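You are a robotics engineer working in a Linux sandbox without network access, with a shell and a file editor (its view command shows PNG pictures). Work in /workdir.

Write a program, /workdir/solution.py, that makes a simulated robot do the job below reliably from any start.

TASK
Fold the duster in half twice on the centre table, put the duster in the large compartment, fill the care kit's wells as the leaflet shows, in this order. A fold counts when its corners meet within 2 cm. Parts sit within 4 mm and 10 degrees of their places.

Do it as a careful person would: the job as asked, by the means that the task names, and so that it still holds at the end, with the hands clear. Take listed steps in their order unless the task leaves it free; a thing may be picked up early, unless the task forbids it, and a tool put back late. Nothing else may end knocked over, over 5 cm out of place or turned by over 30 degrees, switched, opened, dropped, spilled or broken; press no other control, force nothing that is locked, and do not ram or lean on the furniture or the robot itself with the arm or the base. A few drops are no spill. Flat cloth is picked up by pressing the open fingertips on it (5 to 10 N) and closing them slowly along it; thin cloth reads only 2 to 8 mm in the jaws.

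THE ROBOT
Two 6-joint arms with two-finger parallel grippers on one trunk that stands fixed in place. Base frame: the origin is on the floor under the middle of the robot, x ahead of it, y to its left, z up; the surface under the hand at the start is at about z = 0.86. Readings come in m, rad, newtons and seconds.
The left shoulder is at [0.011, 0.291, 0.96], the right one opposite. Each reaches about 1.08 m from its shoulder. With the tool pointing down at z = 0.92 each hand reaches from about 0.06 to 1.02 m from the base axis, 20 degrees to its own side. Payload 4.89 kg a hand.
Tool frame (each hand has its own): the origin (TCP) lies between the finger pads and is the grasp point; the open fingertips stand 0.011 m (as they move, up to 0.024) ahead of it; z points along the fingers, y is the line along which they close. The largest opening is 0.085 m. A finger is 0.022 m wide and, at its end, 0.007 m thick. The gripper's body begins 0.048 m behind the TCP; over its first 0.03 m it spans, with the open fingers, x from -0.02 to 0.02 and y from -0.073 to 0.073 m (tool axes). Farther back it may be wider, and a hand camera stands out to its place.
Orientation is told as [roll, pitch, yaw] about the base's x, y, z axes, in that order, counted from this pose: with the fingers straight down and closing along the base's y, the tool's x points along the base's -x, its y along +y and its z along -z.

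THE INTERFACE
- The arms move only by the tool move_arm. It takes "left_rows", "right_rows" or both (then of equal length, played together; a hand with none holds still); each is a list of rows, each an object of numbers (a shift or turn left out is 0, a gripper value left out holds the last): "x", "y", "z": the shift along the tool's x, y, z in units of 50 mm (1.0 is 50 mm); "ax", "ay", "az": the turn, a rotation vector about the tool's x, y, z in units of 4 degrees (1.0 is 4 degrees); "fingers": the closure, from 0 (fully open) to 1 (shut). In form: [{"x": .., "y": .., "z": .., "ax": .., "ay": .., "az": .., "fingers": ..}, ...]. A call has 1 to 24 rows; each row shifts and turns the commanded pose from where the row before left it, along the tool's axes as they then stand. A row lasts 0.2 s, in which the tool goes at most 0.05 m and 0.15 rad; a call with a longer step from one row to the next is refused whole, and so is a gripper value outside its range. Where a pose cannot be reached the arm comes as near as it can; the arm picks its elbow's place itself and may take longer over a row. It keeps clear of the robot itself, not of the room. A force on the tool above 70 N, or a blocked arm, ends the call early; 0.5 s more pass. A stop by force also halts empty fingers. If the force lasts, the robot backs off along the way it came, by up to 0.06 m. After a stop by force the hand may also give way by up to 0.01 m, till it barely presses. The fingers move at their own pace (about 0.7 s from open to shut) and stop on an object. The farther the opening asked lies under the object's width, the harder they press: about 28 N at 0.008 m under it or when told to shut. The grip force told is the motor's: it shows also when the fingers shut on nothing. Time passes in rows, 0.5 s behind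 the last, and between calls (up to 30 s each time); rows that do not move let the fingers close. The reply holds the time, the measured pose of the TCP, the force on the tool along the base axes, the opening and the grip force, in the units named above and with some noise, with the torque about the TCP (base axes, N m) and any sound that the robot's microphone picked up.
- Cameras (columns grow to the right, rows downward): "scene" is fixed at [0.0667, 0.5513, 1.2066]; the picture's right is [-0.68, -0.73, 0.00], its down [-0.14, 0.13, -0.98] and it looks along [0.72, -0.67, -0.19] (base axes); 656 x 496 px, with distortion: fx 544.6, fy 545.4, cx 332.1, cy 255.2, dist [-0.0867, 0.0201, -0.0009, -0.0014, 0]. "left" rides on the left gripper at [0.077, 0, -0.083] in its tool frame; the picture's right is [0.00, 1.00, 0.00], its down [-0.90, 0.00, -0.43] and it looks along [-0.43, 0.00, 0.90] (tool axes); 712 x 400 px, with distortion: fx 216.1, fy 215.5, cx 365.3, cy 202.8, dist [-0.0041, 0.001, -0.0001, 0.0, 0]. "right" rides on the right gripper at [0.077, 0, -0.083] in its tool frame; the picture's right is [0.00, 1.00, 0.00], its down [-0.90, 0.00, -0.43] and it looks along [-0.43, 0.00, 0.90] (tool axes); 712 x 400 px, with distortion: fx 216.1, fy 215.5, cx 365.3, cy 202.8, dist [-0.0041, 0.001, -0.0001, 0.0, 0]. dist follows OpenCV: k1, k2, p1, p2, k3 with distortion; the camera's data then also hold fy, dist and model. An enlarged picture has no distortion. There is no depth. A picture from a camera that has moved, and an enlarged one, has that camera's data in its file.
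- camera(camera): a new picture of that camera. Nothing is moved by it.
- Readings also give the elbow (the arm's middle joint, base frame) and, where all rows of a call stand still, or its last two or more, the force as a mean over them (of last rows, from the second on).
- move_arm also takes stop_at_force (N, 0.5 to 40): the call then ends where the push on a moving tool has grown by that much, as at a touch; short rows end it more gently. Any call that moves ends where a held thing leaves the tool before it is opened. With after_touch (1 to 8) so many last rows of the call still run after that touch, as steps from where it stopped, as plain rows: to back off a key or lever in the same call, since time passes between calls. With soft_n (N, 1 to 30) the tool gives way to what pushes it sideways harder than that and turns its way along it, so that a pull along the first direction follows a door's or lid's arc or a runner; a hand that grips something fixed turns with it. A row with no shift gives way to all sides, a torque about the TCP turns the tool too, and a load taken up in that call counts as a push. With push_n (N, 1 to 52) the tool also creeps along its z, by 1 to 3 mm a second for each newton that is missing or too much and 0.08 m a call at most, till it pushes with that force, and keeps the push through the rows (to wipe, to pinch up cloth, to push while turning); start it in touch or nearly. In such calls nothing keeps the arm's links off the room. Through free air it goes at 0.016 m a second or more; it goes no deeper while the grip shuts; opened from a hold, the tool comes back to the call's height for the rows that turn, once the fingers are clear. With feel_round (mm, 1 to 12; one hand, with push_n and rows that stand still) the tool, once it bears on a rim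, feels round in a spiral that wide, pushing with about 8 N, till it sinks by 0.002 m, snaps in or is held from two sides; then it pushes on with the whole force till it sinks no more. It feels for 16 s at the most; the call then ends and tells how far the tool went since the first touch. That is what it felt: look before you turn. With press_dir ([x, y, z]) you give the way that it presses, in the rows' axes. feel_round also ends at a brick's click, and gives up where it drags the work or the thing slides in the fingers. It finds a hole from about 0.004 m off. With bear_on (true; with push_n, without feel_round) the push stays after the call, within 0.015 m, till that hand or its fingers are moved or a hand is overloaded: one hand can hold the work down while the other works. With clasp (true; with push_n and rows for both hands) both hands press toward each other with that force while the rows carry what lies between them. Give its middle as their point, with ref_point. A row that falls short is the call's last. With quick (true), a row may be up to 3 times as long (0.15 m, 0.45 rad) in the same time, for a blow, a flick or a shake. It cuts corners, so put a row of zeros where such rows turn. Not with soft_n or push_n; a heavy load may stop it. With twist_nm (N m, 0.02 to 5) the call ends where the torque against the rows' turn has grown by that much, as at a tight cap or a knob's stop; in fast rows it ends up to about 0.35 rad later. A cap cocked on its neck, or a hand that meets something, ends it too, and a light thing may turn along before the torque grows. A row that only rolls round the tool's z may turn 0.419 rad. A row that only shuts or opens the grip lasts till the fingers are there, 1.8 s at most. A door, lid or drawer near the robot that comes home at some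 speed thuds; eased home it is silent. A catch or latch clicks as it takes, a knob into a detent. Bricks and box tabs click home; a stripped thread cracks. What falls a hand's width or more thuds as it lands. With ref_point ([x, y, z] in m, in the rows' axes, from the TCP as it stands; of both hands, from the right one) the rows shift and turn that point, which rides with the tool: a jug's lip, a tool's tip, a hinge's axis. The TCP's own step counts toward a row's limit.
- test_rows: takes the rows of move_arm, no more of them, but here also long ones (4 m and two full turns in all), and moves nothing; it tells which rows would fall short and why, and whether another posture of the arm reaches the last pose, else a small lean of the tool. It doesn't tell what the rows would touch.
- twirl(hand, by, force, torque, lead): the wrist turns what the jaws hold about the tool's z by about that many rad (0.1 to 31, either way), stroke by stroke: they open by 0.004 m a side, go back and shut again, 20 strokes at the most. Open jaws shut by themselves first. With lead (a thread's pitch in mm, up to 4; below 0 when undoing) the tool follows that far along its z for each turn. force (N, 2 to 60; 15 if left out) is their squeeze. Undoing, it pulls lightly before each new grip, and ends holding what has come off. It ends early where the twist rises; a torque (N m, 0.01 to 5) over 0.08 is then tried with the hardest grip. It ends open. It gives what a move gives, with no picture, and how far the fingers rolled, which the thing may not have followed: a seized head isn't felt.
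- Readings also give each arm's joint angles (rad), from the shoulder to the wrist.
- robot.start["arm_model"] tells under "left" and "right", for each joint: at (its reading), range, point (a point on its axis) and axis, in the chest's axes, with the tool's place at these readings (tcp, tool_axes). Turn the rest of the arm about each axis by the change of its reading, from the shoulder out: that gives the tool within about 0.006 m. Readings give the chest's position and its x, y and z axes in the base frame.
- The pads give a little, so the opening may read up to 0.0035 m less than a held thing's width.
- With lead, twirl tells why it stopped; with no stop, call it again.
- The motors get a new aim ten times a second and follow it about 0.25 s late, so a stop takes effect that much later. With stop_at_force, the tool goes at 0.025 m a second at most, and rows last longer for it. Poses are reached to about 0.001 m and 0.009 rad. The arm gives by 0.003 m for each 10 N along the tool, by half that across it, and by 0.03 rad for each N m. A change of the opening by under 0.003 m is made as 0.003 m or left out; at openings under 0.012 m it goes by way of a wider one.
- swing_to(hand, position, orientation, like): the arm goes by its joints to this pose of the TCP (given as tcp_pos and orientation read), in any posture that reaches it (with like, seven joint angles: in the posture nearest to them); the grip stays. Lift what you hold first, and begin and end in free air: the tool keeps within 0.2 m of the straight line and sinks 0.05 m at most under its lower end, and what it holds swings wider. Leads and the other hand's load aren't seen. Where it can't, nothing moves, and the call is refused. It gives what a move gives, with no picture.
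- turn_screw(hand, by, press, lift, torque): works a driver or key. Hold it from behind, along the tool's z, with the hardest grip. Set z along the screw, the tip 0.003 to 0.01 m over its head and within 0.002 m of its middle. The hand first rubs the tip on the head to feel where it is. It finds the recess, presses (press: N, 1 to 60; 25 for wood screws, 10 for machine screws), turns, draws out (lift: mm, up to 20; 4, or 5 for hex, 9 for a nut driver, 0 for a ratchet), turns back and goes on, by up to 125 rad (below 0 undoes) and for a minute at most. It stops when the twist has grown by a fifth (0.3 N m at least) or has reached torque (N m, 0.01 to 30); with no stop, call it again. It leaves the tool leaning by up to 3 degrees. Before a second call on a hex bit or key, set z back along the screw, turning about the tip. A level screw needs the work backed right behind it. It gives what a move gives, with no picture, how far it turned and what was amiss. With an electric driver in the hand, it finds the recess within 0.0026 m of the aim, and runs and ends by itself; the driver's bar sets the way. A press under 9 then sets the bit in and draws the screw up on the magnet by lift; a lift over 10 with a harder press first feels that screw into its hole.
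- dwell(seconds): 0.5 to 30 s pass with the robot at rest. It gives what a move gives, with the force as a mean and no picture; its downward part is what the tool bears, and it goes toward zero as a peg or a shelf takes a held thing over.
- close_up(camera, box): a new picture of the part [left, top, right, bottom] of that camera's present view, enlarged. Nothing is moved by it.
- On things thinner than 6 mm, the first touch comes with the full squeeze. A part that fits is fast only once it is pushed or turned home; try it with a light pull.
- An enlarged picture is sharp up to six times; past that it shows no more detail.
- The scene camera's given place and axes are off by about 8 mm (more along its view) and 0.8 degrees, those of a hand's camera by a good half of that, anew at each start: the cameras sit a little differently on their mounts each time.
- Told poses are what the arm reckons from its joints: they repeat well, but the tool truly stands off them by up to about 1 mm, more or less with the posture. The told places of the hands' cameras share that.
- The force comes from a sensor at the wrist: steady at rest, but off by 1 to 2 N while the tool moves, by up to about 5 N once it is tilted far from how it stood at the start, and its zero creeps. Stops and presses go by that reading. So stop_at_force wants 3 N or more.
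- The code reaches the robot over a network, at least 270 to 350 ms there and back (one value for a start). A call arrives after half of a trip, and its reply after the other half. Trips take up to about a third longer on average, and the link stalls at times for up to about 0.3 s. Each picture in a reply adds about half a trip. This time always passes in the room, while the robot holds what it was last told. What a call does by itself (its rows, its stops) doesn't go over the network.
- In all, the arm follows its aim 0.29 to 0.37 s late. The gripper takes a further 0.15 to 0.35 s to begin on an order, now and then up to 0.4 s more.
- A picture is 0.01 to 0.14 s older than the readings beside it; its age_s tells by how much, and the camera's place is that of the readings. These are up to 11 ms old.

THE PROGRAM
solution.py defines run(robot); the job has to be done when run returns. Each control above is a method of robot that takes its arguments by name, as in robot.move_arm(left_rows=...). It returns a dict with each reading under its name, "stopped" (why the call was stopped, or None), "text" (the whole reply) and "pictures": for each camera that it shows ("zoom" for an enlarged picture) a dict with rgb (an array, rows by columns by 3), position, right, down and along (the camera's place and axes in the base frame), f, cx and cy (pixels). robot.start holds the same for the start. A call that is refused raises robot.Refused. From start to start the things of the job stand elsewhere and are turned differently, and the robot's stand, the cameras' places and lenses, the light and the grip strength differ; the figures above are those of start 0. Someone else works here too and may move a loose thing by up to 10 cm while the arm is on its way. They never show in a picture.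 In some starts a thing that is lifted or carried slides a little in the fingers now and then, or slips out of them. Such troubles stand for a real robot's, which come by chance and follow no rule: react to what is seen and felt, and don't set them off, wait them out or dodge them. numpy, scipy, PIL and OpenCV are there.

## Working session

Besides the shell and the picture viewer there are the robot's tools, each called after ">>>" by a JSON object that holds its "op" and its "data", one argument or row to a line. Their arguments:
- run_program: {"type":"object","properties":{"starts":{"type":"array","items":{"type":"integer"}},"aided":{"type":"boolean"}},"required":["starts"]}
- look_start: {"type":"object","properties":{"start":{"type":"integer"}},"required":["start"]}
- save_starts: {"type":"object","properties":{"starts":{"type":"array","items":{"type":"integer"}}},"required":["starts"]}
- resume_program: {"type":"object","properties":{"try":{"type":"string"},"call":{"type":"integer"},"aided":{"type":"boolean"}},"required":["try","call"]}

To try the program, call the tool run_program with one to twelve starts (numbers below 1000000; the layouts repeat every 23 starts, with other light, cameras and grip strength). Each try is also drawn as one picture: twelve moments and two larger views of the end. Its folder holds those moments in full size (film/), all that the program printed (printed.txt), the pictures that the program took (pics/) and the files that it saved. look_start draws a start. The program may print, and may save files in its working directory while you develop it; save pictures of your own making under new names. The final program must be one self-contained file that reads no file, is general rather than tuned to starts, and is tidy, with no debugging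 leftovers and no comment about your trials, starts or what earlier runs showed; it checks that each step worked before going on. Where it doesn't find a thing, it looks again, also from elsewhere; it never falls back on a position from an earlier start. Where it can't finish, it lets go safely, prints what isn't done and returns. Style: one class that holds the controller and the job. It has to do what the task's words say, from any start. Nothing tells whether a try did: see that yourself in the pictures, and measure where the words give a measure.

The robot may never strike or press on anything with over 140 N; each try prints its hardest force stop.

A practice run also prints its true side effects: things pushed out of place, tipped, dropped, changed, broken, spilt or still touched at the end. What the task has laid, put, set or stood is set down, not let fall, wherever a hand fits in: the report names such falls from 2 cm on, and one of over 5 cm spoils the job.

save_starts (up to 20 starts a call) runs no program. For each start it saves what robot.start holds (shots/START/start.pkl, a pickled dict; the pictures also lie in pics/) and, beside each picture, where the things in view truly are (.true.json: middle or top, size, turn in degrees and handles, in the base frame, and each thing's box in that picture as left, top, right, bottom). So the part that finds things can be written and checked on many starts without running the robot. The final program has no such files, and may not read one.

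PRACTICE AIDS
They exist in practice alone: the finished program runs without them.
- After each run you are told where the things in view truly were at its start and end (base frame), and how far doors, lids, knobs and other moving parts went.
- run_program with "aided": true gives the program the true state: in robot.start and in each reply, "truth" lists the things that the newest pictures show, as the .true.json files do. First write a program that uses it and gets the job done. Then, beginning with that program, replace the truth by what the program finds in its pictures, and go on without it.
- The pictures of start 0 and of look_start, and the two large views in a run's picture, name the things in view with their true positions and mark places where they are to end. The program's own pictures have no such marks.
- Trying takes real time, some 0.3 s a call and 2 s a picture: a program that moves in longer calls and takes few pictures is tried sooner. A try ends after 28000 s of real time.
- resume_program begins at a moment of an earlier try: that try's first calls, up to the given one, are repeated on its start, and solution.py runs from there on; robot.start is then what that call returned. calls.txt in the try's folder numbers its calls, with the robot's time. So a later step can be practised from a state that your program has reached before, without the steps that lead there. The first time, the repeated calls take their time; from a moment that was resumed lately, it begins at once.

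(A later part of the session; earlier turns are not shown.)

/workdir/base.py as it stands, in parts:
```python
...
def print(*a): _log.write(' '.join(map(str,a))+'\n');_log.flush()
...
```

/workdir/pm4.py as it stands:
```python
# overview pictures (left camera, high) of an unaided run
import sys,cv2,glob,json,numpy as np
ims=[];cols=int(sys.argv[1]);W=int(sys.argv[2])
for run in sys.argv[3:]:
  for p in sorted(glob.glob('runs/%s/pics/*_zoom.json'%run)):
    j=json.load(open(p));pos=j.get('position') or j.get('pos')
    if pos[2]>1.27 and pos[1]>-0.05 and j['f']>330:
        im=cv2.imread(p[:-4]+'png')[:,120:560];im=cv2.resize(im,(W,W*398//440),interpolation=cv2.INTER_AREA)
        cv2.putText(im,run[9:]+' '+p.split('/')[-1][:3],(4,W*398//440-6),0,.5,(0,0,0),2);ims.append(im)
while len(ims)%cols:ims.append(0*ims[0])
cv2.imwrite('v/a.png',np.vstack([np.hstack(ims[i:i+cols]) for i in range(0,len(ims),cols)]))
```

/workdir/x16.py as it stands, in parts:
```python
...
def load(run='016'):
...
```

>>> {"op": "run_program", "data": {
  "starts": [113,114,115,116,117,118,119,120,121,122,123,124]
}}

```text
start 113: the program ran to its end; ended at 1020 s after 464 calls; force stops 0; side effects: none; picture: runs/037_start113/film.png
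truly, at the start (base frame, m): duster middle [0.706, 0.252, 0.882], its own corners [[0.671, 0.142, 0.861], [0.744, 0.218, 0.861], [0.753, 0.353, 0.861], [0.657, 0.2, 0.861]], 18% lying open; centre table top [1.015, 0.1, 0.86], turned 90.0 degrees; large compartment top [0.779, -0.161, 0.875], turned -90.0 degrees; polish bottle middle [0.598, -0.014, 0.92], turned 68.0 degrees; fret oil bottle middle [0.714, -0.018, 0.911], turned -43.0 degrees; dusting brush middle [0.63, -0.083, 0.906], turned 53.0 degrees; guitar slide middle [0.598, -0.182, 0.899], turned -8.0 degrees; bridge pin tube middle [0.57, -0.293, 0.871], turned 90.0 degrees; lube stick middle [0.642, -0.34, 0.893], turned 75.0 degrees; pick tin middle [0.712, -0.432, 0.887], turned 6.0 degrees; wax pot middle [0.615, -0.435, 0.888], turned 83.0 degrees; packing work board middle [0.745, -0.22, 0.865], turned -90.0 degrees; care kit case middle [0.779, -0.22, 0.883], turned -90.0 degrees
truly, at the end (base frame, m): duster middle [0.776, -0.16, 0.879], its own corners [[0.703, -0.227, 0.877], [0.708, -0.233, 0.876], [0.706, -0.229, 0.883], [0.706, -0.23, 0.877]], 25% lying open; centre table top [1.015, 0.1, 0.86], turned 90.0 degrees; large compartment top [0.779, -0.161, 0.875], turned -90.0 degrees; polish bottle middle [0.85, -0.295, 0.925], turned -14.0 degrees; fret oil bottle middle [0.851, -0.353, 0.916], turned -62.0 degrees; dusting brush middle [0.802, -0.295, 0.911], turned 35.0 degrees; guitar slide middle [0.804, -0.351, 0.904], turned -15.0 degrees; bridge pin tube middle [0.754, -0.296, 0.9], turned 56.0 degrees; lube stick middle [0.755, -0.351, 0.898], turned 76.0 degrees; pick tin middle [0.707, -0.296, 0.892], turned -24.0 degrees; wax pot middle [0.706, -0.353, 0.893], turned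 93.0 degrees; packing work board middle [0.745, -0.22, 0.865], turned -90.0 degrees
truly, parts that move: gummed tape dispenser lever turns from 0 (shut) to 40 (open) degrees: -0 at the start, -0 to -0 on the way, -0 at the end; guitar high e string slides from 0 (shut) to 4 (open) mm: -0 at the start, -0 to -0 on the way, -0 at the end
Done.

start 114: the program ran to its end; ended at 1162 s after 529 calls; force stops 0; side effects: none; picture: runs/037_start114/film.png
truly, at the start (base frame, m): duster middle [0.689, 0.229, 0.882], its own corners [[0.721, 0.125, 0.861], [0.739, 0.201, 0.861], [0.677, 0.34, 0.861], [0.655, 0.15, 0.861]], 19% lying open; centre table top [1.015, 0.15, 0.86], turned 90.0 degrees; large compartment top [0.779, -0.111, 0.875], turned -90.0 degrees; polish bottle middle [0.606, 0.039, 0.92], turned 9.0 degrees; fret oil bottle middle [0.616, -0.032, 0.911], turned 80.0 degrees; dusting brush middle [0.633, 0.093, 0.871], turned 0.0 degrees; guitar slide middle [0.584, -0.276, 0.889], turned 45.0 degrees; bridge pin tube middle [0.599, -0.231, 0.895], turned 122.0 degrees; lube stick middle [0.574, -0.079, 0.869], turned -90.0 degrees; pick tin middle [0.58, -0.356, 0.882], turned -134.0 degrees; wax pot middle [0.706, -0.372, 0.888], turned 166.0 degrees; packing work board middle [0.745, -0.17, 0.865], turned -90.0 degrees; care kit case middle [0.779, -0.17, 0.883], turned -90.0 degrees; gummed tape dispenser lever middle [0.891, 0.642, 1.072], turned to -0.0 degrees (shut 0.0, open 40.0); gummed tape dispenser middle [0.828, 0.71, 0.951], turned -180.0 degrees
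truly, at the end (base frame, m): duster middle [0.775, -0.114, 0.879], its own corners [[0.704, -0.184, 0.876], [0.704, -0.183, 0.878], [0.704, -0.185, 0.881], [0.707, -0.183, 0.889]], 26% lying open; centre table top [1.015, 0.15, 0.86], turned 90.0 degrees; large compartment top [0.779, -0.111, 0.875], turned -90.0 degrees; polish bottle middle [0.85, -0.246, 0.925], turned 29.0 degrees; fret oil bottle middle [0.85, -0.302, 0.916], turned 90.0 degrees; dusting brush middle [0.802, -0.247, 0.911], turned 34.0 degrees; guitar slide middle [0.802, -0.303, 0.904], turned 5.0 degrees; bridge pin tube middle [0.755, -0.246, 0.9], turned 122.0 degrees; lube stick middle [0.755, -0.303, 0.898], turned -32.0 degrees; pick tin middle [0.706, -0.247, 0.892], turned -102.0 degrees; wax pot middle [0.707, -0.302, 0.893], turned 166.0 degrees
truly, parts that move: gummed tape dispenser lever turns from 0 (shut) to 40 (open) degrees: -0 at the start, -0 to -0 on the way, -0 at the end; guitar high e string slides from 0 (shut) to 4 (open) mm: -0 at the start, -0 to -0 on the way, -0 at the end
Done.

start 115: the program ran to its end; ended at 807 s after 423 calls; force stops 0; side effects: none; picture: runs/037_start115/film.png
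truly, at the start (base frame, m): duster middle [0.785, 0.208, 0.88], its own corners [[0.81, 0.099, 0.861], [0.827, 0.205, 0.861], [0.791, 0.311, 0.861], [0.749, 0.122, 0.868]], 21% lying open; centre table top [1.015, 0.1, 0.86], turned 90.0 degrees; large compartment top [0.779, -0.161, 0.875], turned -90.0 degrees; polish bottle middle [0.607, -0.033, 0.92], turned 64.0 degrees; fret oil bottle middle [0.626, -0.224, 0.911], turned 81.0 degrees; dusting brush middle [0.584, -0.189, 0.896], turned 15.0 degrees; guitar slide middle [0.687, 0.051, 0.872], turned 0.0 degrees; bridge pin tube middle [0.629, -0.179, 0.895], turned 129.0 degrees; lube stick middle [0.574, -0.296, 0.869], turned 86.0 degrees; pick tin middle [0.633, -0.353, 0.887], turned -90.0 degrees; wax pot middle [0.606, -0.437, 0.888], turned -54.0 degrees; care kit case middle [0.779, -0.22, 0.883], turned -90.0 degrees; packing work board middle [0.745, -0.22, 0.865], turned -90.0 degrees
truly, at the end (base frame, m): duster middle [0.776, -0.162, 0.879], its own corners [[0.705, -0.235, 0.876], [0.705, -0.227, 0.884], [0.703, -0.231, 0.879], [0.704, -0.228, 0.878]], 27% lying open; centre table top [1.015, 0.1, 0.86], turned 90.0 degrees; large compartment top [0.779, -0.161, 0.875], turned -90.0 degrees; polish bottle middle [0.85, -0.295, 0.925], turned 34.0 degrees; fret oil bottle middle [0.85, -0.351, 0.916], turned 41.0 degrees; dusting brush middle [0.804, -0.296, 0.911], turned 5.0 degrees; guitar slide middle [0.802, -0.351, 0.904], turned 25.0 degrees; bridge pin tube middle [0.755, -0.296, 0.9], turned 119.0 degrees; lube stick middle [0.755, -0.352, 0.898], turned 147.0 degrees; pick tin middle [0.706, -0.296, 0.892], turned -119.0 degrees; wax pot middle [0.706, -0.352, 0.893],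 turned -43.0 degrees; packing work board middle [0.745, -0.22, 0.865], turned -90.0 degrees
truly, parts that move: gummed tape dispenser lever turns from 0 (shut) to 40 (open) degrees: -0 at the start, -0 to -0 on the way, -0 at the end; guitar g tuning peg turns from -360 (shut) to 360 (open) degrees: 0 at the start, 0 to 0 on the way, 0 at the end; guitar high e string slides from 0 (shut) to 4 (open) mm: -0 at the start, -0 to -0 on the way, -0 at the end
Done.

start 116: the program ran to its end; ended at 947 s after 451 calls; force stops 0; side effects: none; picture: runs/037_start116/film.png
truly, at the start (base frame, m): duster middle [0.804, 0.312, 0.881], its own corners [[0.822, 0.203, 0.861], [0.844, 0.301, 0.861], [0.805, 0.427, 0.861], [0.772, 0.229, 0.878]], 21% lying open; centre table top [1.115, 0.15, 0.86], turned 90.0 degrees; large compartment top [0.879, -0.111, 0.875], turned -90.0 degrees; polish bottle middle [0.716, -0.038, 0.92], turned -173.0 degrees; fret oil bottle middle [0.788, 0.098, 0.873], turned 1.0 degrees; dusting brush middle [0.712, -0.09, 0.906], turned -180.0 degrees; guitar slide middle [0.707, -0.165, 0.899], turned 19.0 degrees; bridge pin tube middle [0.739, -0.255, 0.895], turned -163.0 degrees; lube stick middle [0.662, -0.124, 0.869], turned 92.0 degrees; pick tin middle [0.681, -0.344, 0.882], turned 60.0 degrees; wax pot middle [0.749, -0.421, 0.875], turned -177.0 degrees
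truly, at the end (base frame, m): duster middle [0.874, -0.113, 0.879], its own corners [[0.8, -0.184, 0.876], [0.808, -0.184, 0.885], [0.8, -0.181, 0.88], [0.803, -0.18, 0.878]], 26% lying open; centre table top [1.115, 0.15, 0.86], turned 90.0 degrees; large compartment top [0.879, -0.111, 0.875], turned -90.0 degrees; polish bottle middle [0.95, -0.245, 0.925], turned 127.0 degrees; fret oil bottle middle [0.951, -0.302, 0.916], turned 66.0 degrees; dusting brush middle [0.902, -0.245, 0.911], turned 170.0 degrees; guitar slide middle [0.904, -0.302, 0.904], turned 9.0 degrees; bridge pin tube middle [0.854, -0.245, 0.9], turned -163.0 degrees; lube stick middle [0.855, -0.301, 0.898], turned 129.0 degrees; pick tin middle [0.807, -0.245, 0.892], turned 97.0 degrees; wax pot middle [0.806, -0.302, 0.893], turned -10.0 degrees
truly, parts that move: gummed tape dispenser lever turns from 0 (shut) to 40 (open) degrees: -0 at the start, -0 to -0 on the way, -0 at the end; guitar high e string slides from 0 (shut) to 4 (open) mm: -0 at the start, -0 to -0 on the way, -0 at the end
Done.

start 117: the program ran to its end; ended at 1721 s after 772 calls; force stops 0; side effects: none; picture: runs/037_start117/film.png
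truly, at the start (base frame, m): duster middle [0.811, 0.141, 0.88], its own corners [[0.809, 0.024, 0.861], [0.847, 0.121, 0.861], [0.81, 0.247, 0.861], [0.766, 0.063, 0.869]], 20% lying open; centre table top [1.065, 0.05, 0.86], turned 90.0 degrees; large compartment top [0.829, -0.211, 0.875], turned -90.0 degrees; polish bottle middle [0.667, -0.4, 0.92], turned 157.0 degrees; fret oil bottle middle [0.634, -0.15, 0.901], turned -123.0 degrees; dusting brush middle [0.683, -0.189, 0.906], turned -90.0 degrees; guitar slide middle [0.673, -0.009, 0.872], turned 0.0 degrees; bridge pin tube middle [0.697, -0.265, 0.895], turned 178.0 degrees; lube stick middle [0.658, -0.247, 0.893], turned 98.0 degrees; pick tin middle [0.738, -0.532, 0.878], turned -173.0 degrees; wax pot middle [0.67, -0.528, 0.875], turned 3.0 degrees; packing work board middle [0.795, -0.27, 0.865], turned -90.0 degrees; care kit case middle [0.829, -0.27, 0.883], turned -90.0 degrees
truly, at the end (base frame, m): duster middle [0.826, -0.208, 0.879], its own corners [[0.755, -0.278, 0.881], [0.754, -0.275, 0.882], [0.755, -0.278, 0.883], [0.759, -0.283, 0.882]], 26% lying open; centre table top [1.065, 0.05, 0.86], turned 90.0 degrees; large compartment top [0.829, -0.211, 0.875], turned -90.0 degrees; polish bottle middle [0.9, -0.346, 0.925], turned 137.0 degrees; fret oil bottle middle [0.9, -0.402, 0.916], turned -142.0 degrees; dusting brush middle [0.852, -0.346, 0.911], turned -100.0 degrees; guitar slide middle [0.852, -0.402, 0.904], turned -155.0 degrees; bridge pin tube middle [0.804, -0.346, 0.9], turned 178.0 degrees; lube stick middle [0.806, -0.401, 0.898], turned 88.0 degrees; pick tin middle [0.757, -0.346, 0.892], turned -45.0 degrees; wax pot middle [0.757, -0.402, 0.893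], turned 79.0 degrees
truly, parts that move: gummed tape dispenser lever turns from 0 (shut) to 40 (open) degrees: -0 at the start, -0 to -0 on the way, -0 at the end; guitar high e string slides from 0 (shut) to 4 (open) mm: -0 at the start, -0 to -0 on the way, -0 at the end
Done.

start 118: the program ran to its end; ended at 963 s after 481 calls; force stops 0; side effects: none; picture: runs/037_start118/film.png
truly, at the start (base frame, m): duster middle [0.721, 0.187, 0.88], its own corners [[0.745, 0.075, 0.861], [0.758, 0.176, 0.861], [0.703, 0.295, 0.861], [0.69, 0.108, 0.866]], 20% lying open; centre table top [1.015, 0.1, 0.86], turned 90.0 degrees; large compartment top [0.779, -0.161, 0.875], turned -90.0 degrees; polish bottle middle [0.634, -0.091, 0.92], turned -128.0 degrees; fret oil bottle middle [0.583, -0.156, 0.901], turned -32.0 degrees; dusting brush middle [0.648, -0.257, 0.906], turned 173.0 degrees; guitar slide middle [0.689, -0.01, 0.899], turned 139.0 degrees; bridge pin tube middle [0.615, -0.371, 0.895], turned -116.0 degrees; lube stick middle [0.71, -0.454, 0.883], turned -13.0 degrees; pick tin middle [0.628, -0.308, 0.887], turned 108.0 degrees; wax pot middle [0.556, -0.406, 0.875], turned -93.0 degrees; care kit case middle [0.779, -0.22, 0.883], turned -90.0 degrees; packing work board middle [0.745, -0.22, 0.865], turned -90.0 degrees
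truly, at the end (base frame, m): duster middle [0.773, -0.157, 0.879], its own corners [[0.702, -0.229, 0.876], [0.703, -0.224, 0.884], [0.7, -0.225, 0.879], [0.702, -0.226, 0.878]], 25% lying open; centre table top [1.015, 0.1, 0.86], turned 90.0 degrees; large compartment top [0.779, -0.161, 0.875], turned -90.0 degrees; polish bottle middle [0.85, -0.295, 0.925], turned -178.0 degrees; fret oil bottle middle [0.852, -0.351, 0.916], turned -41.0 degrees; dusting brush middle [0.804, -0.296, 0.911], turned 153.0 degrees; guitar slide middle [0.802, -0.351, 0.904], turned 119.0 degrees; bridge pin tube middle [0.755, -0.295, 0.9], turned -106.0 degrees; lube stick middle [0.755, -0.351, 0.898], turned -4.0 degrees; pick tin middle [0.706, -0.295, 0.892], turned 68.0 degrees; wax pot middle [0.707, -0.351, 0.893], turned -56.0 degrees; packing work board middle [0.745, -0.22, 0.865], turned -90.0 degrees
truly, parts that move: gummed tape dispenser lever turns from 0 (shut) to 40 (open) degrees: -0 at the start, -0 to -0 on the way, -0 at the end; guitar high e string slides from 0 (shut) to 4 (open) mm: -0 at the start, -0 to -0 on the way, -0 at the end
Done.

start 119: the program ran to its end; ended at 2563 s after 979 calls; force stops 0; side effects: none; picture: runs/037_start119/film.png
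truly, at the start (base frame, m): duster middle [0.703, 0.336, 0.882], its own corners [[0.735, 0.224, 0.861], [0.737, 0.336, 0.861], [0.687, 0.45, 0.861], [0.682, 0.276, 0.877]], 18% lying open; centre table top [1.015, 0.2, 0.86], turned 90.0 degrees; large compartment top [0.779, -0.061, 0.875], turned -90.0 degrees; polish bottle middle [0.618, -0.189, 0.92], turned 168.0 degrees; fret oil bottle middle [0.642, 0.043, 0.911], turned -139.0 degrees; dusting brush middle [0.633, -0.039, 0.906], turned -90.0 degrees; guitar slide middle [0.633, -0.093, 0.899], turned -90.0 degrees; bridge pin tube middle [0.584, -0.041, 0.885], turned -100.0 degrees; lube stick middle [0.586, -0.137, 0.883], turned -4.0 degrees; pick tin middle [0.603, -0.332, 0.887], turned -68.0 degrees; wax pot middle [0.643, -0.138, 0.888], turned -98.0 degrees
truly, at the end (base frame, m): duster middle [0.775, -0.061, 0.879], its own corners [[0.704, -0.133, 0.876], [0.717, -0.112, 0.878], [0.705, -0.131, 0.885], [0.706, -0.131, 0.887]], 26% lying open; centre table top [1.015, 0.2, 0.86], turned 90.0 degrees; large compartment top [0.779, -0.061, 0.875], turned -90.0 degrees; polish bottle middle [0.849, -0.196, 0.925], turned -172.0 degrees; fret oil bottle middle [0.85, -0.251, 0.916], turned -159.0 degrees; dusting brush middle [0.803, -0.195, 0.911], turned -103.0 degrees; guitar slide middle [0.803, -0.25, 0.904], turned -43.0 degrees; bridge pin tube middle [0.754, -0.196, 0.9], turned -110.0 degrees; lube stick middle [0.756, -0.251, 0.898], turned -12.0 degrees; pick tin middle [0.707, -0.195, 0.892], turned -27.0 degrees; wax pot middle [0.706, -0.252, 0.893], turned -108.0 degrees
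truly, parts that move: gummed tape dispenser lever turns from 0 (shut) to 40 (open) degrees: -0 at the start, -0 to -0 on the way, -0 at the end; guitar high e tuning peg turns from -360 (shut) to 360 (open) degrees: 0 at the start, 0 to 0 on the way, 0 at the end; guitar high e string slides from 0 (shut) to 4 (open) mm: -0 at the start, -0 to -0 on the way, -0 at the end
Broken off: the arm was stopped: out of reach
Broken off: the arm was stopped: out of reach
Done.

start 120: the program ran to its end; ended at 932 s after 462 calls; force stops 0; side effects: none; picture: runs/037_start120/film.png
truly, at the start (base frame, m): duster middle [0.758, 0.214, 0.881], its own corners [[0.78, 0.102, 0.861], [0.783, 0.223, 0.861], [0.742, 0.324, 0.861], [0.747, 0.164, 0.88]], 17% lying open; centre table top [1.015, 0.1, 0.86], turned 90.0 degrees; large compartment top [0.779, -0.161, 0.875], turned -90.0 degrees; polish bottle middle [0.686, -0.009, 0.92], turned -48.0 degrees; fret oil bottle middle [0.602, -0.101, 0.911], turned -40.0 degrees; dusting brush middle [0.645, -0.146, 0.906], turned -169.0 degrees; guitar slide middle [0.605, -0.189, 0.899], turned -22.0 degrees; bridge pin tube middle [0.568, -0.273, 0.871], turned -90.0 degrees; lube stick middle [0.69, -0.411, 0.893], turned 40.0 degrees; pick tin middle [0.633, -0.353, 0.887], turned -90.0 degrees; wax pot middle [0.636, -0.48, 0.875], turned -4.0 degrees; packing work board middle [0.745, -0.22, 0.865], turned -90.0 degrees; care kit case middle [0.779, -0.22, 0.883], turned -90.0 degrees
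truly, at the end (base frame, m): duster middle [0.777, -0.16, 0.879], its own corners [[0.708, -0.233, 0.877], [0.706, -0.228, 0.878], [0.703, -0.23, 0.88], [0.706, -0.227, 0.882]], 27% lying open; centre table top [1.015, 0.1, 0.86], turned 90.0 degrees; large compartment top [0.779, -0.161, 0.875], turned -90.0 degrees; polish bottle middle [0.85, -0.296, 0.925], turned -107.0 degrees; fret oil bottle middle [0.851, -0.352, 0.916], turned -40.0 degrees; dusting brush middle [0.802, -0.295, 0.911], turned -179.0 degrees; guitar slide middle [0.802, -0.351, 0.904], turned -32.0 degrees; bridge pin tube middle [0.755, -0.295, 0.9], turned -146.0 degrees; lube stick middle [0.756, -0.352, 0.898], turned 40.0 degrees; pick tin middle [0.706, -0.297, 0.892], turned -120.0 degrees; wax pot middle [0.707, -0.351, 0.893], turned 121.0 degrees; packing work board middle [0.745, -0.22, 0.865], turned -90.0 degrees
truly, parts that move: gummed tape dispenser lever turns from 0 (shut) to 40 (open) degrees: -0 at the start, -0 to -0 on the way, -0 at the end; guitar high e string slides from 0 (shut) to 4 (open) mm: -0 at the start, -0 to -0 on the way, -0 at the end
Done.

start 121: the program ran to its end; ended at 1088 s after 537 calls; force stops 0; side effects: none; picture: runs/037_start121/film.png
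truly, at the start (base frame, m): duster middle [0.714, 0.224, 0.882], its own corners [[0.764, 0.128, 0.861], [0.762, 0.239, 0.861], [0.674, 0.313, 0.861], [0.706, 0.146, 0.862]], 21% lying open; centre table top [1.015, 0.1, 0.86], turned 90.0 degrees; large compartment top [0.779, -0.161, 0.875], turned -90.0 degrees; polish bottle middle [0.668, 0.07, 0.877], turned 0.0 degrees; fret oil bottle middle [0.731, -0.022, 0.911], turned 151.0 degrees; dusting brush middle [0.63, -0.081, 0.906], turned -19.0 degrees; guitar slide middle [0.697, -0.431, 0.899], turned 61.0 degrees; bridge pin tube middle [0.563, -0.162, 0.871], turned -96.0 degrees; lube stick middle [0.588, -0.114, 0.883], turned 127.0 degrees; pick tin middle [0.564, -0.355, 0.878], turned -91.0 degrees; wax pot middle [0.554, -0.23, 0.875], turned 96.0 degrees; packing work board middle [0.745, -0.22, 0.865], turned -90.0 degrees; care kit case middle [0.779, -0.22, 0.883], turned -90.0 degrees
truly, at the end (base frame, m): duster middle [0.772, -0.164, 0.879], its own corners [[0.696, -0.232, 0.876], [0.707, -0.227, 0.886], [0.698, -0.229, 0.884], [0.697, -0.231, 0.882]], 27% lying open; centre table top [1.015, 0.1, 0.86], turned 90.0 degrees; large compartment top [0.779, -0.161, 0.875], turned -90.0 degrees; polish bottle middle [0.85, -0.296, 0.925], turned 139.0 degrees; fret oil bottle middle [0.851, -0.351, 0.916], turned 131.0 degrees; dusting brush middle [0.802, -0.296, 0.911], turned -39.0 degrees; guitar slide middle [0.802, -0.352, 0.904], turned 72.0 degrees; bridge pin tube middle [0.755, -0.296, 0.9], turned -56.0 degrees; lube stick middle [0.755, -0.351, 0.898], turned 117.0 degrees; pick tin middle [0.706, -0.296, 0.892], turned -132.0 degrees; wax pot middle [0.707, -0.351, 0.893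], turned 79.0 degrees; packing work board middle [0.745, -0.22, 0.865], turned -90.0 degrees
truly, parts that move: gummed tape dispenser lever turns from 0 (shut) to 40 (open) degrees: -0 at the start, -0 to -0 on the way, -0 at the end; guitar high e string slides from 0 (shut) to 4 (open) mm: -0 at the start, -0 to -0 on the way, -0 at the end
Done.

start 122: the program ran to its end; ended at 956 s after 456 calls; force stops 0; side effects: none; picture: runs/037_start122/film.png
truly, at the start (base frame, m): duster middle [0.884, 0.284, 0.883], its own corners [[0.87, 0.176, 0.861], [0.928, 0.256, 0.861], [0.911, 0.379, 0.861], [0.819, 0.235, 0.861]], 18% lying open; centre table top [1.115, 0.15, 0.86], turned 90.0 degrees; large compartment top [0.879, -0.111, 0.875], turned -90.0 degrees; polish bottle middle [0.733, 0.026, 0.92], turned -90.0 degrees; fret oil bottle middle [0.681, -0.196, 0.901], turned -124.0 degrees; dusting brush middle [0.711, -0.076, 0.906], turned 20.0 degrees; guitar slide middle [0.729, -0.309, 0.899], turned 88.0 degrees; bridge pin tube middle [0.719, -0.034, 0.895], turned 0.0 degrees; lube stick middle [0.775, -0.382, 0.893], turned 38.0 degrees; pick tin middle [0.733, -0.26, 0.887], turned -114.0 degrees; wax pot middle [0.679, -0.363, 0.875], turned -92.0 degrees; packing work board middle [0.845, -0.17, 0.865], turned -90.0 degrees
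truly, at the end (base frame, m): duster middle [0.875, -0.117, 0.879], its own corners [[0.801, -0.185, 0.878], [0.803, -0.184, 0.88], [0.805, -0.186, 0.881], [0.803, -0.187, 0.876]], 25% lying open; centre table top [1.115, 0.15, 0.86], turned 90.0 degrees; large compartment top [0.879, -0.111, 0.875], turned -90.0 degrees; polish bottle middle [0.95, -0.246, 0.925], turned -121.0 degrees; fret oil bottle middle [0.951, -0.302, 0.916], turned -134.0 degrees; dusting brush middle [0.904, -0.247, 0.911], turned -20.0 degrees; guitar slide middle [0.903, -0.303, 0.904], turned 39.0 degrees; bridge pin tube middle [0.854, -0.246, 0.9], turned -20.0 degrees; lube stick middle [0.854, -0.301, 0.898], turned 48.0 degrees; pick tin middle [0.807, -0.246, 0.892], turned -74.0 degrees; wax pot middle [0.806, -0.302, 0.893], turned -79.0 degrees
truly, parts that move: gummed tape dispenser lever turns from 0 (shut) to 40 (open) degrees: -0 at the start, -0 to -0 on the way, -0 at the end; guitar g tuning peg turns from -360 (shut) to 360 (open) degrees: 0 at the start, 0 to 0 on the way, 0 at the end; guitar b tuning peg turns from -360 (shut) to 360 (open) degrees: 0 at the start, 0 to 0 on the way, 0 at the end
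Done.

start 123: the program ran to its end; ended at 964 s after 457 calls; force stops 0; side effects: none; picture: runs/037_start123/film.png
truly, at the start (base frame, m): duster middle [0.721, 0.331, 0.88], its own corners [[0.688, 0.223, 0.861], [0.762, 0.314, 0.861], [0.784, 0.413, 0.861], [0.663, 0.271, 0.864]], 22% lying open; centre table top [1.015, 0.15, 0.86], turned 90.0 degrees; large compartment top [0.779, -0.111, 0.875], turned -90.0 degrees; polish bottle middle [0.697, 0.048, 0.92], turned 96.0 degrees; fret oil bottle middle [0.584, 0.096, 0.873], turned 15.0 degrees; dusting brush middle [0.622, -0.28, 0.906], turned -141.0 degrees; guitar slide middle [0.609, -0.136, 0.899], turned 117.0 degrees; bridge pin tube middle [0.641, -0.057, 0.895], turned 34.0 degrees; lube stick middle [0.648, -0.331, 0.893], turned -7.0 degrees; pick tin middle [0.689, -0.424, 0.878], turned 2.0 degrees; wax pot middle [0.625, -0.388, 0.888], turned -2.0 degrees; packing work board middle [0.745, -0.17, 0.865], turned -90.0 degrees; care kit case middle [0.779, -0.17, 0.883], turned -90.0 degrees
truly, at the end (base frame, m): duster middle [0.776, -0.114, 0.879], its own corners [[0.704, -0.186, 0.877], [0.705, -0.184, 0.878], [0.706, -0.181, 0.88], [0.707, -0.183, 0.887]], 27% lying open; centre table top [1.015, 0.15, 0.86], turned 90.0 degrees; large compartment top [0.779, -0.111, 0.875], turned -90.0 degrees; polish bottle middle [0.85, -0.247, 0.925], turned 115.0 degrees; fret oil bottle middle [0.852, -0.302, 0.916], turned -111.0 degrees; dusting brush middle [0.803, -0.247, 0.911], turned -142.0 degrees; guitar slide middle [0.804, -0.302, 0.904], turned 106.0 degrees; bridge pin tube middle [0.755, -0.247, 0.9], turned 14.0 degrees; lube stick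 middle [0.754, -0.302, 0.898], turned -7.0 degrees; pick tin middle [0.707, -0.246, 0.892], turned 119.0 degrees; wax pot middle [0.707, -0.302, 0.893], turned 7.0 degrees
truly, parts that move: gummed tape dispenser lever turns from 0 (shut) to 40 (open) degrees: -0 at the start, -0 to -0 on the way, -0 at the end; guitar high e tuning peg turns from -360 (shut) to 360 (open) degrees: 0 at the start, 0 to 0 on the way, 0 at the end; guitar high e string slides from 0 (shut) to 4 (open) mm: -0 at the start, -0 to -0 on the way, -0 at the end
Done.

start 124: the program ran to its end; ended at 1266 s after 595 calls; force stops 0; side effects: none; picture: runs/037_start124/film.png
truly, at the start (base frame, m): duster middle [0.776, 0.134, 0.88], its own corners [[0.8, 0.026, 0.861], [0.82, 0.114, 0.861], [0.766, 0.247, 0.861], [0.725, 0.057, 0.866]], 20% lying open; centre table top [1.015, 0.05, 0.86], turned 90.0 degrees; large compartment top [0.779, -0.211, 0.875], turned -90.0 degrees; polish bottle middle [0.681, 0.02, 0.877], turned 178.0 degrees; fret oil bottle middle [0.598, -0.391, 0.911], turned 26.0 degrees; dusting brush middle [0.634, -0.097, 0.906], turned -39.0 degrees; guitar slide middle [0.726, -0.066, 0.899], turned -161.0 degrees; bridge pin tube middle [0.716, -0.471, 0.895], turned -100.0 degrees; lube stick middle [0.568, -0.201, 0.869], turned 97.0 degrees; pick tin middle [0.581, -0.322, 0.882], turned 74.0 degrees; wax pot middle [0.674, -0.531, 0.875], turned 2.0 degrees; packing work board middle [0.745, -0.27, 0.865], turned -90.0 degrees; care kit case middle [0.779, -0.27, 0.883], turned -90.0 degrees
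truly, at the end (base frame, m): duster middle [0.776, -0.215, 0.88], its own corners [[0.703, -0.278, 0.878], [0.706, -0.286, 0.876], [0.706, -0.285, 0.884], [0.703, -0.271, 0.879]], 27% lying open; centre table top [1.015, 0.05, 0.86], turned 90.0 degrees; large compartment top [0.779, -0.211, 0.875], turned -90.0 degrees; polish bottle middle [0.85, -0.345, 0.925], turned 70.0 degrees; fret oil bottle middle [0.851, -0.401, 0.916], turned 25.0 degrees; dusting brush middle [0.803, -0.346, 0.911], turned -49.0 degrees; guitar slide middle [0.803, -0.401, 0.904], turned 169.0 degrees; bridge pin tube middle [0.755, -0.346, 0.9], turned -90.0 degrees; lube stick middle [0.755, -0.402, 0.898], turned 70.0 degrees; pick tin middle [0.707, -0.345, 0.892], turned 34.0 degrees; wax pot middle [0.707, -0.402, 0.893], turned 79.0 degrees; packing work board middle [0.745, -0.27, 0.865], turned -90.0 degrees; care kit case middle [0.779, -0.27, 0.883], turned -90.0 degrees
truly, parts that move: gummed tape dispenser lever turns from 0 (shut) to 40 (open) degrees: -0 at the start, -0 to -0 on the way, -0 at the end; guitar high e string slides from 0 (shut) to 4 (open) mm: -0 at the start, -0 to -0 on the way, -0 at the end; guitar g tuning peg turns from -360 (shut) to 360 (open) degrees: 0 at the start, 0 to 0 on the way, 0 at the end; guitar b tuning peg turns from -360 (shut) to 360 (open) degrees: 0 at the start, 0 to 0 on the way, 0 at the end
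Done.
```

```bash
cd /workdir && cat > gp.py <<'EOF'
import sys,numpy as np
for l in sys.stdin:
    n,r=l.split(None,1);C=np.array(eval(r))*1000;D=C[:,None]-C;print(n,'%.0f'%np.linalg.norm(D,axis=-1).max(),end='; ')
EOF
python3 gp.py <<'EOF'
113 [[0.703, -0.227, 0.877], [0.708, -0.233, 0.876], [0.706, -0.229, 0.883], [0.706, -0.23, 0.877]]
114 [[0.704, -0.184, 0.876], [0.704, -0.183, 0.878], [0.704, -0.185, 0.881], [0.707, -0.183, 0.889]]
115 [[0.705, -0.235, 0.876], [0.705, -0.227, 0.884], [0.703, -0.231, 0.879], [0.704, -0.228, 0.878]]
116 [[0.8, -0.184, 0.876], [0.808, -0.184, 0.885], [0.8, -0.181, 0.88], [0.803, -0.18, 0.878]]
117 [[0.755, -0.278, 0.881], [0.754, -0.275, 0.882], [0.755, -0.278, 0.883], [0.759, -0.283, 0.882]]
118 [[0.702, -0.229, 0.876], [0.703, -0.224, 0.884], [0.7, -0.225, 0.879], [0.702, -0.226, 0.878]]
119 [[0.704, -0.133, 0.876], [0.717, -0.112, 0.878], [0.705, -0.131, 0.885], [0.706, -0.131, 0.887]]
120 [[0.708, -0.233, 0.877], [0.706, -0.228, 0.878], [0.703, -0.23, 0.88], [0.706, -0.227, 0.882]]
121 [[0.696, -0.232, 0.876], [0.707, -0.227, 0.886], [0.698, -0.229, 0.884], [0.697, -0.231, 0.882]]
122 [[0.801, -0.185, 0.878], [0.803, -0.184, 0.88], [0.805, -0.186, 0.881], [0.803, -0.187, 0.876]]
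123 [[0.704, -0.186, 0.877], [0.705, -0.184, 0.878], [0.706, -0.181, 0.88], [0.707, -0.183, 0.887]]
124 [[0.703, -0.278, 0.878], [0.706, -0.286, 0.876], [0.706, -0.285, 0.884], [0.703, -0.271, 0.879]]
EOF
python3 pm4.py 10 155 037_start119
```

```text
113 8; 114 13; 115 11; 116 12; 117 9; 118 9; 119 25; 120 8; 121 16; 122 5; 123 11; 124 16; 
```

View /workdir/v/a.png

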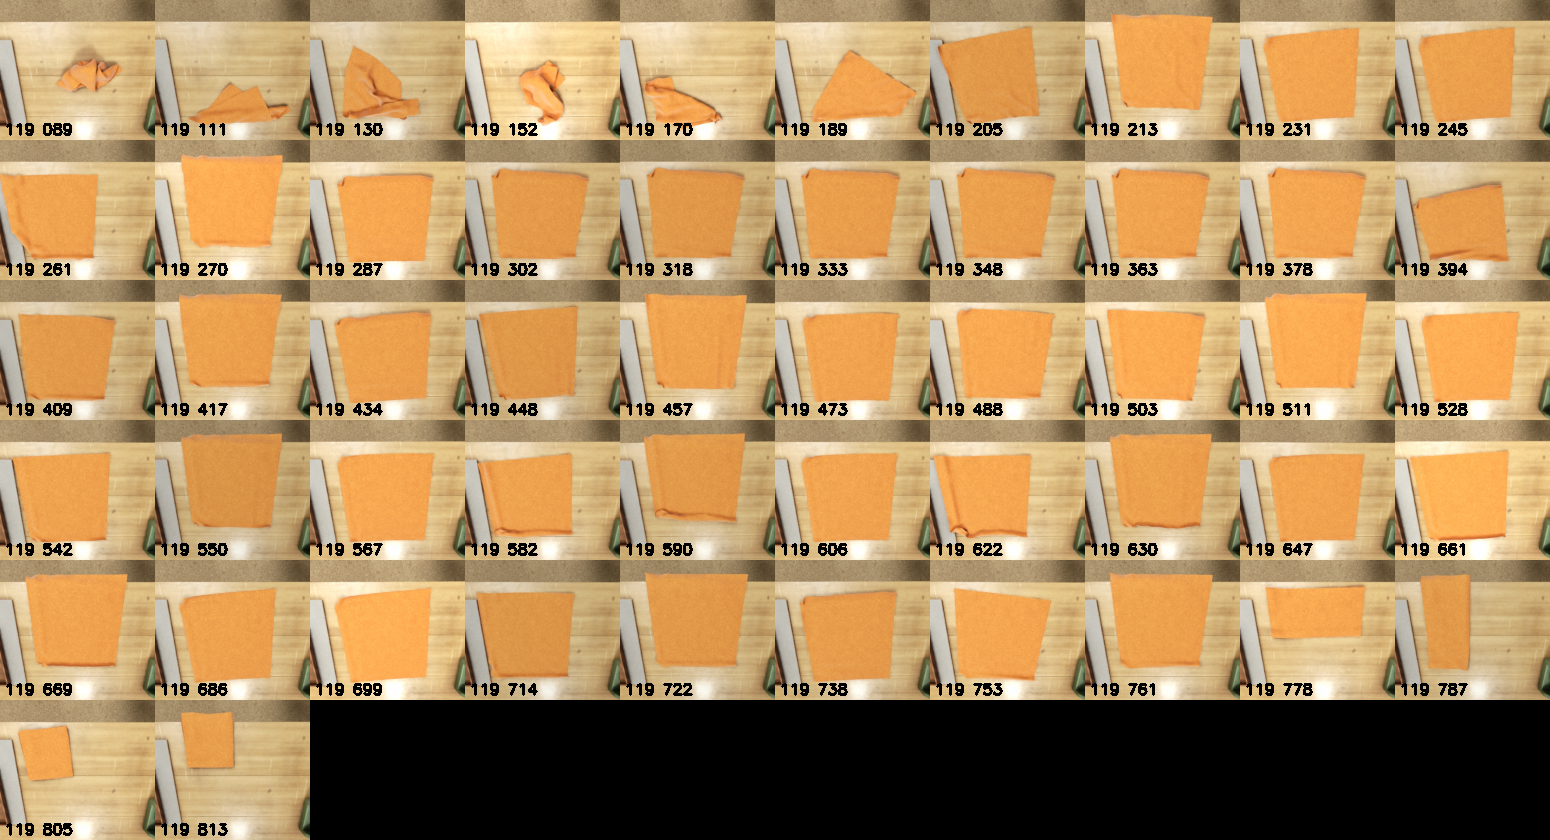

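```bash
cd /workdir && python3 t36.py 037_start119; grep -v "move_arm$\|dwell$\|close_up$\|camera$" runs/037_start119/calls.txt | head; python3 - <<'EOF'
import cv2,glob,json,numpy as np
P=sorted(glob.glob('runs/037_start119/pics/*_zoom.json'));N=[int(p.split('/')[-1].split('_')[0]) for p in P];ims=[]
for p,n in zip(P,N):
    if n+1 in N and 1.0<json.load(open(p))['position'][2]<1.15 and n<780:
        im=cv2.resize(cv2.imread(p[:-4]+'png'),(356,200),interpolation=cv2.INTER_AREA);cv2.putText(im,str(n),(4,18),0,.6,(255,0,0),2);ims.append(im)
ims=ims[:12]
while len(ims)%4:ims.append(0*ims[0])
cv2.imwrite('v/a.png',np.vstack([np.hstack(ims[i:i+4]) for i in range(0,len(ims),4)]))
EOF
```

```text
119 100:5.5/0.3/0.8 101:0.6/0.0/32.6 101:21.0/24.0/24.5 102:0.6/0.0/0.2 103:24.0/20.5/20.8 223:10.0/0.8/3.6 224:3.1/0.7/3.0 280:17.1/4.9/1.4 281:5.3/1.7/0.9 426:11.9/5.0/1.0 427:3.4/0.3/1.1 466:11.6/1.5/1.0 467:1.5/1.1/2.1 521:10.8/1.6/1.3 522:1.4/0.9/1.3 560:13.3/2.7/2.0 561:1.5/0.9/0.8 599:13.0/2.1/1.0 600:0.3/0.0/1.2 679:14.8/1.4/3.7 680:0.2/1.5/2.3 731:14.2/1.4/1.5 732:1.5/0.7/0.5 770:9.8/0.9/1.7 771:2.1/1.0/0.5 797:9.5/4.4/3.6 798:7.2/7.1/3.6
```

View /workdir/v/a.png

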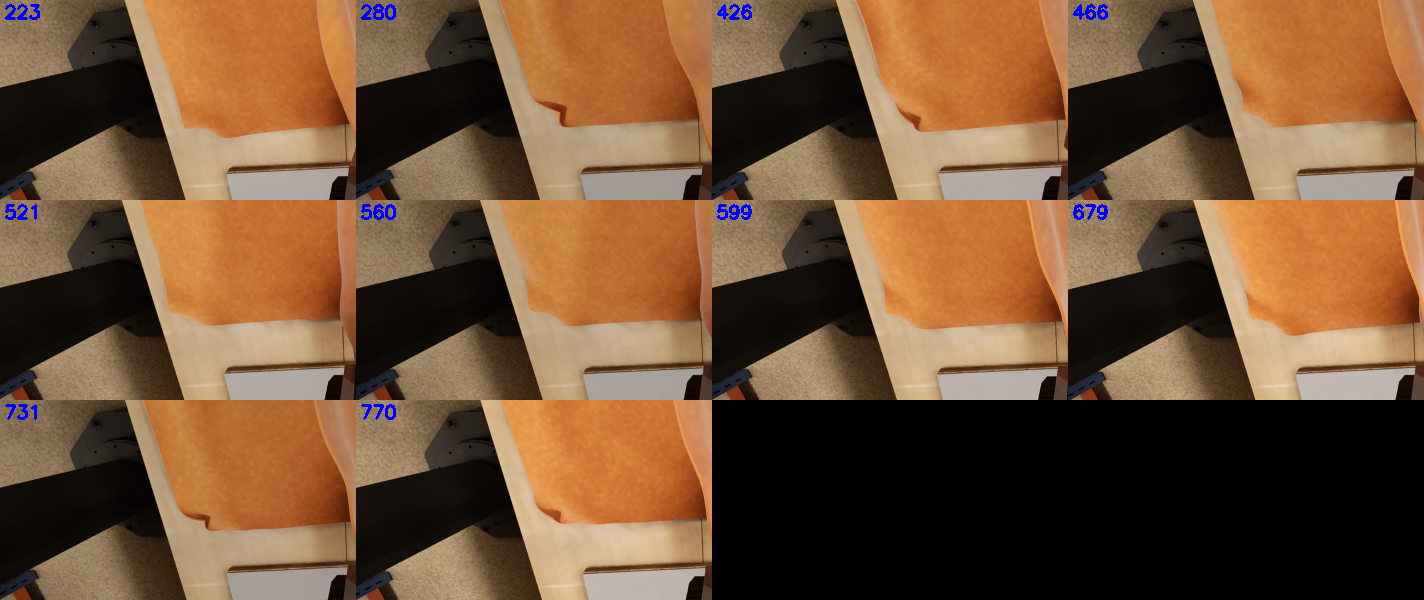

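```bash
cd /workdir && cat > pc.py <<'EOF'
# pc.py RUN PIC... -> call numbers of zoom pictures
import sys,glob
run=sys.argv[1];N=sorted(int(p.split('/')[-1].split('_')[0]) for p in glob.glob('runs/%s/pics/*_zoom.png'%run));C=[l.split()[:2] for l in open('runs/%s/calls.txt'%run) if l.rstrip().endswith('close_up')]
print(len(N),len(C),[(n,*C[N.index(int(n))]) for n in sys.argv[2:]])
EOF
python3 pc.py 037_start119 231 287 434 473; python3 pc.py 035_start111 307;  grep -n "def play" -A75 src/20_motion.py; grep -n "def stay\|def shift" -A9 src/20_motion.py
```

```text
127 127 [('231', '190', '524.0'), ('287', '242', '661.7'), ('434', '379', '1118.2'), ('473', '417', '1226.6')]
80 80 [('307', '260', '712.9')]
47:    def play(self, paths, opening=None, **options):
48-        """Runs paths of equal length (hand: positions, axes); returns why they stopped, if they did."""
49-        rows = {}
50-        for hand, (points, axes) in paths.items():
51-            before = np.concatenate([[self.aim[hand][1]], axes[:-1]])
52-            steps = np.diff(points, axis=0, prepend=[self.aim[hand][0]])
53-            shifts = np.einsum("nij,ni->nj", before, steps) / 0.05
54-            turns = Rotation.from_matrix(before.transpose(0, 2, 1) @ axes).as_rotvec(degrees=True) / 4
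55-            rows[hand] = [dict(zip(("x", "y", "z", "ax", "ay", "az"), map(float, row)))
56-                          for row in np.hstack([shifts, turns])]
57-            if opening is not None:
58-                for row, value in zip(rows[hand], np.broadcast_to(opening, len(points))):
59-                    row["fingers"] = float(np.clip(1 - value / FULL_OPENING, 0, 1))
60-        stop = None
61-        for first in range(0, len(points), 24):
62-            reply = self.call("move_arm", **{hand + "_rows": rows[hand][first:first + 24] for hand in rows}, **options)
63-            stop = reply["stopped"] or ("out of reach" if "out of reach" in reply["text"] else None)
64-            if stop:
65-                break
66-        for hand, (points, axes) in paths.items():
67-            measured = self.pose(hand)
68-            strayed = np.linalg.norm(measured[0] - points[-1]) > 0.0025 or np.abs(measured[1] - axes[-1]).max() > 0.03
69-            self.aim[hand] = measured if stop or strayed else (points[-1], axes[-1])
70-        return stop
71-
72-    def trace(self, ways, step=0.045, swing=0.13):
73-        """Row poses from the present aims through waypoints (each hand: pose), clear of the wrist's end stops."""
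74-        now = {hand: self.aim[hand] for hand in ways[0]}
75-        pieces = {hand: [] for hand in now}
76-        for way in ways:
77-            ends, count = {}, 1
78-            for hand, (point, axes) in way.items():
79-                both = np.array([now[hand][0], point]), np.array([now[hand][1], axes])
80-                roll = self.skeleton(hand, *both)["roll"]
81-                ends[hand] = both[0], both[1][:, :, 2], roll
82-                angle = max(Rotation.from_matrix(both[1][0].T @ axes).magnitude(), abs(roll[1] - roll[0]))
83-                count = max(count, int(np.ceil(max(np.linalg.norm(point - both[0][0]) / step, angle / swing) - 1e-6)))
84-            while True:
85-                share = np.linspace(0, 1, count + 1)[:, None]
86-                piece = {hand: self.rolled(hand, *(e[0] + share * (e[1] - e[0]) for e in ends[hand])) for hand in way}
87-                fastest = max(Rotation.from_matrix(axes[:-1].transpose(0, 2, 1) @ axes[1:]).magnitude().max()
88-                              for _, axes in piece.values())
89-                if fastest < 0.147 or count > 200:
90-                    break
91-                count += 1
92-            for hand, (points, axes) in piece.items():
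93-                arm = self.skeleton(hand, points, axes)
94-                points = points - np.maximum(arm["stretch"] - STRETCH - 0.004, 0)[:, None] * unit(arm["root"] - SHOULDER[hand])
95-                pieces[hand].append((points[1:], axes[1:]))
96-            now = way
97-        return {hand: tuple(np.concatenate(column) for column in zip(*pieces[hand])) for hand in pieces}
98-
99-    def move(self, ways, step=0.045, opening=None, **options):
100-        return self.play(self.trace(ways, step), opening, **options)
101-
102-    def shift(self, hands, by, **options):
103-        return self.move([{hand: (self.aim[hand][0] + by, self.aim[hand][1]) for hand in hands}], **options)
104-
105-    def stay(self, hands, rows, opening=None, **options):
106-        return self.play({hand: tuple(np.repeat([a], rows, 0) for a in self.aim[hand]) for hand in hands},
107-                         opening, **options)
108-
109-    # ---- arm model and clearances ----
110-
111-    @staticmethod
112-    def skeleton(hand, points, axes):
113-        """The arm's joints, its stretch and the wrist's roll for arrays of tool poses."""
114-        pointing = axes[..., 2]
115-        wrist = points - WRIST_TO_TCP * pointing
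116-        out = wrist - SHOULDER[hand]
117-        aside = np.arcsin(WRIST_ASIDE / np.maximum(np.hypot(out[:, 0], out[:, 1]), 0.2))
118-        azimuth = np.arctan2(out[:, 1], out[:, 0]) - SIDE[hand] * aside
119-        ahead = np.stack([np.cos(azimuth), np.sin(azimuth), 0 * azimuth], -1)
120-        across = np.cross(UP, ahead)
121-        link = unit(np.cross(pointing, across))
122-        knuckle = wrist - WRIST_LINK * link
102:    def shift(self, hands, by, **options):
103-        return self.move([{hand: (self.aim[hand][0] + by, self.aim[hand][1]) for hand in hands}], **options)
104-
105:    def stay(self, hands, rows, opening=None, **options):
106-        return self.play({hand: tuple(np.repeat([a], rows, 0) for a in self.aim[hand]) for hand in hands},
107-                         opening, **options)
108-
109-    # ---- arm model and clearances ----
110-
111-    @staticmethod
112-    def skeleton(hand, points, axes):
113-        """The arm's joints, its stretch and the wrist's roll for arrays of tool poses."""
114-        pointing = axes[..., 2]
```

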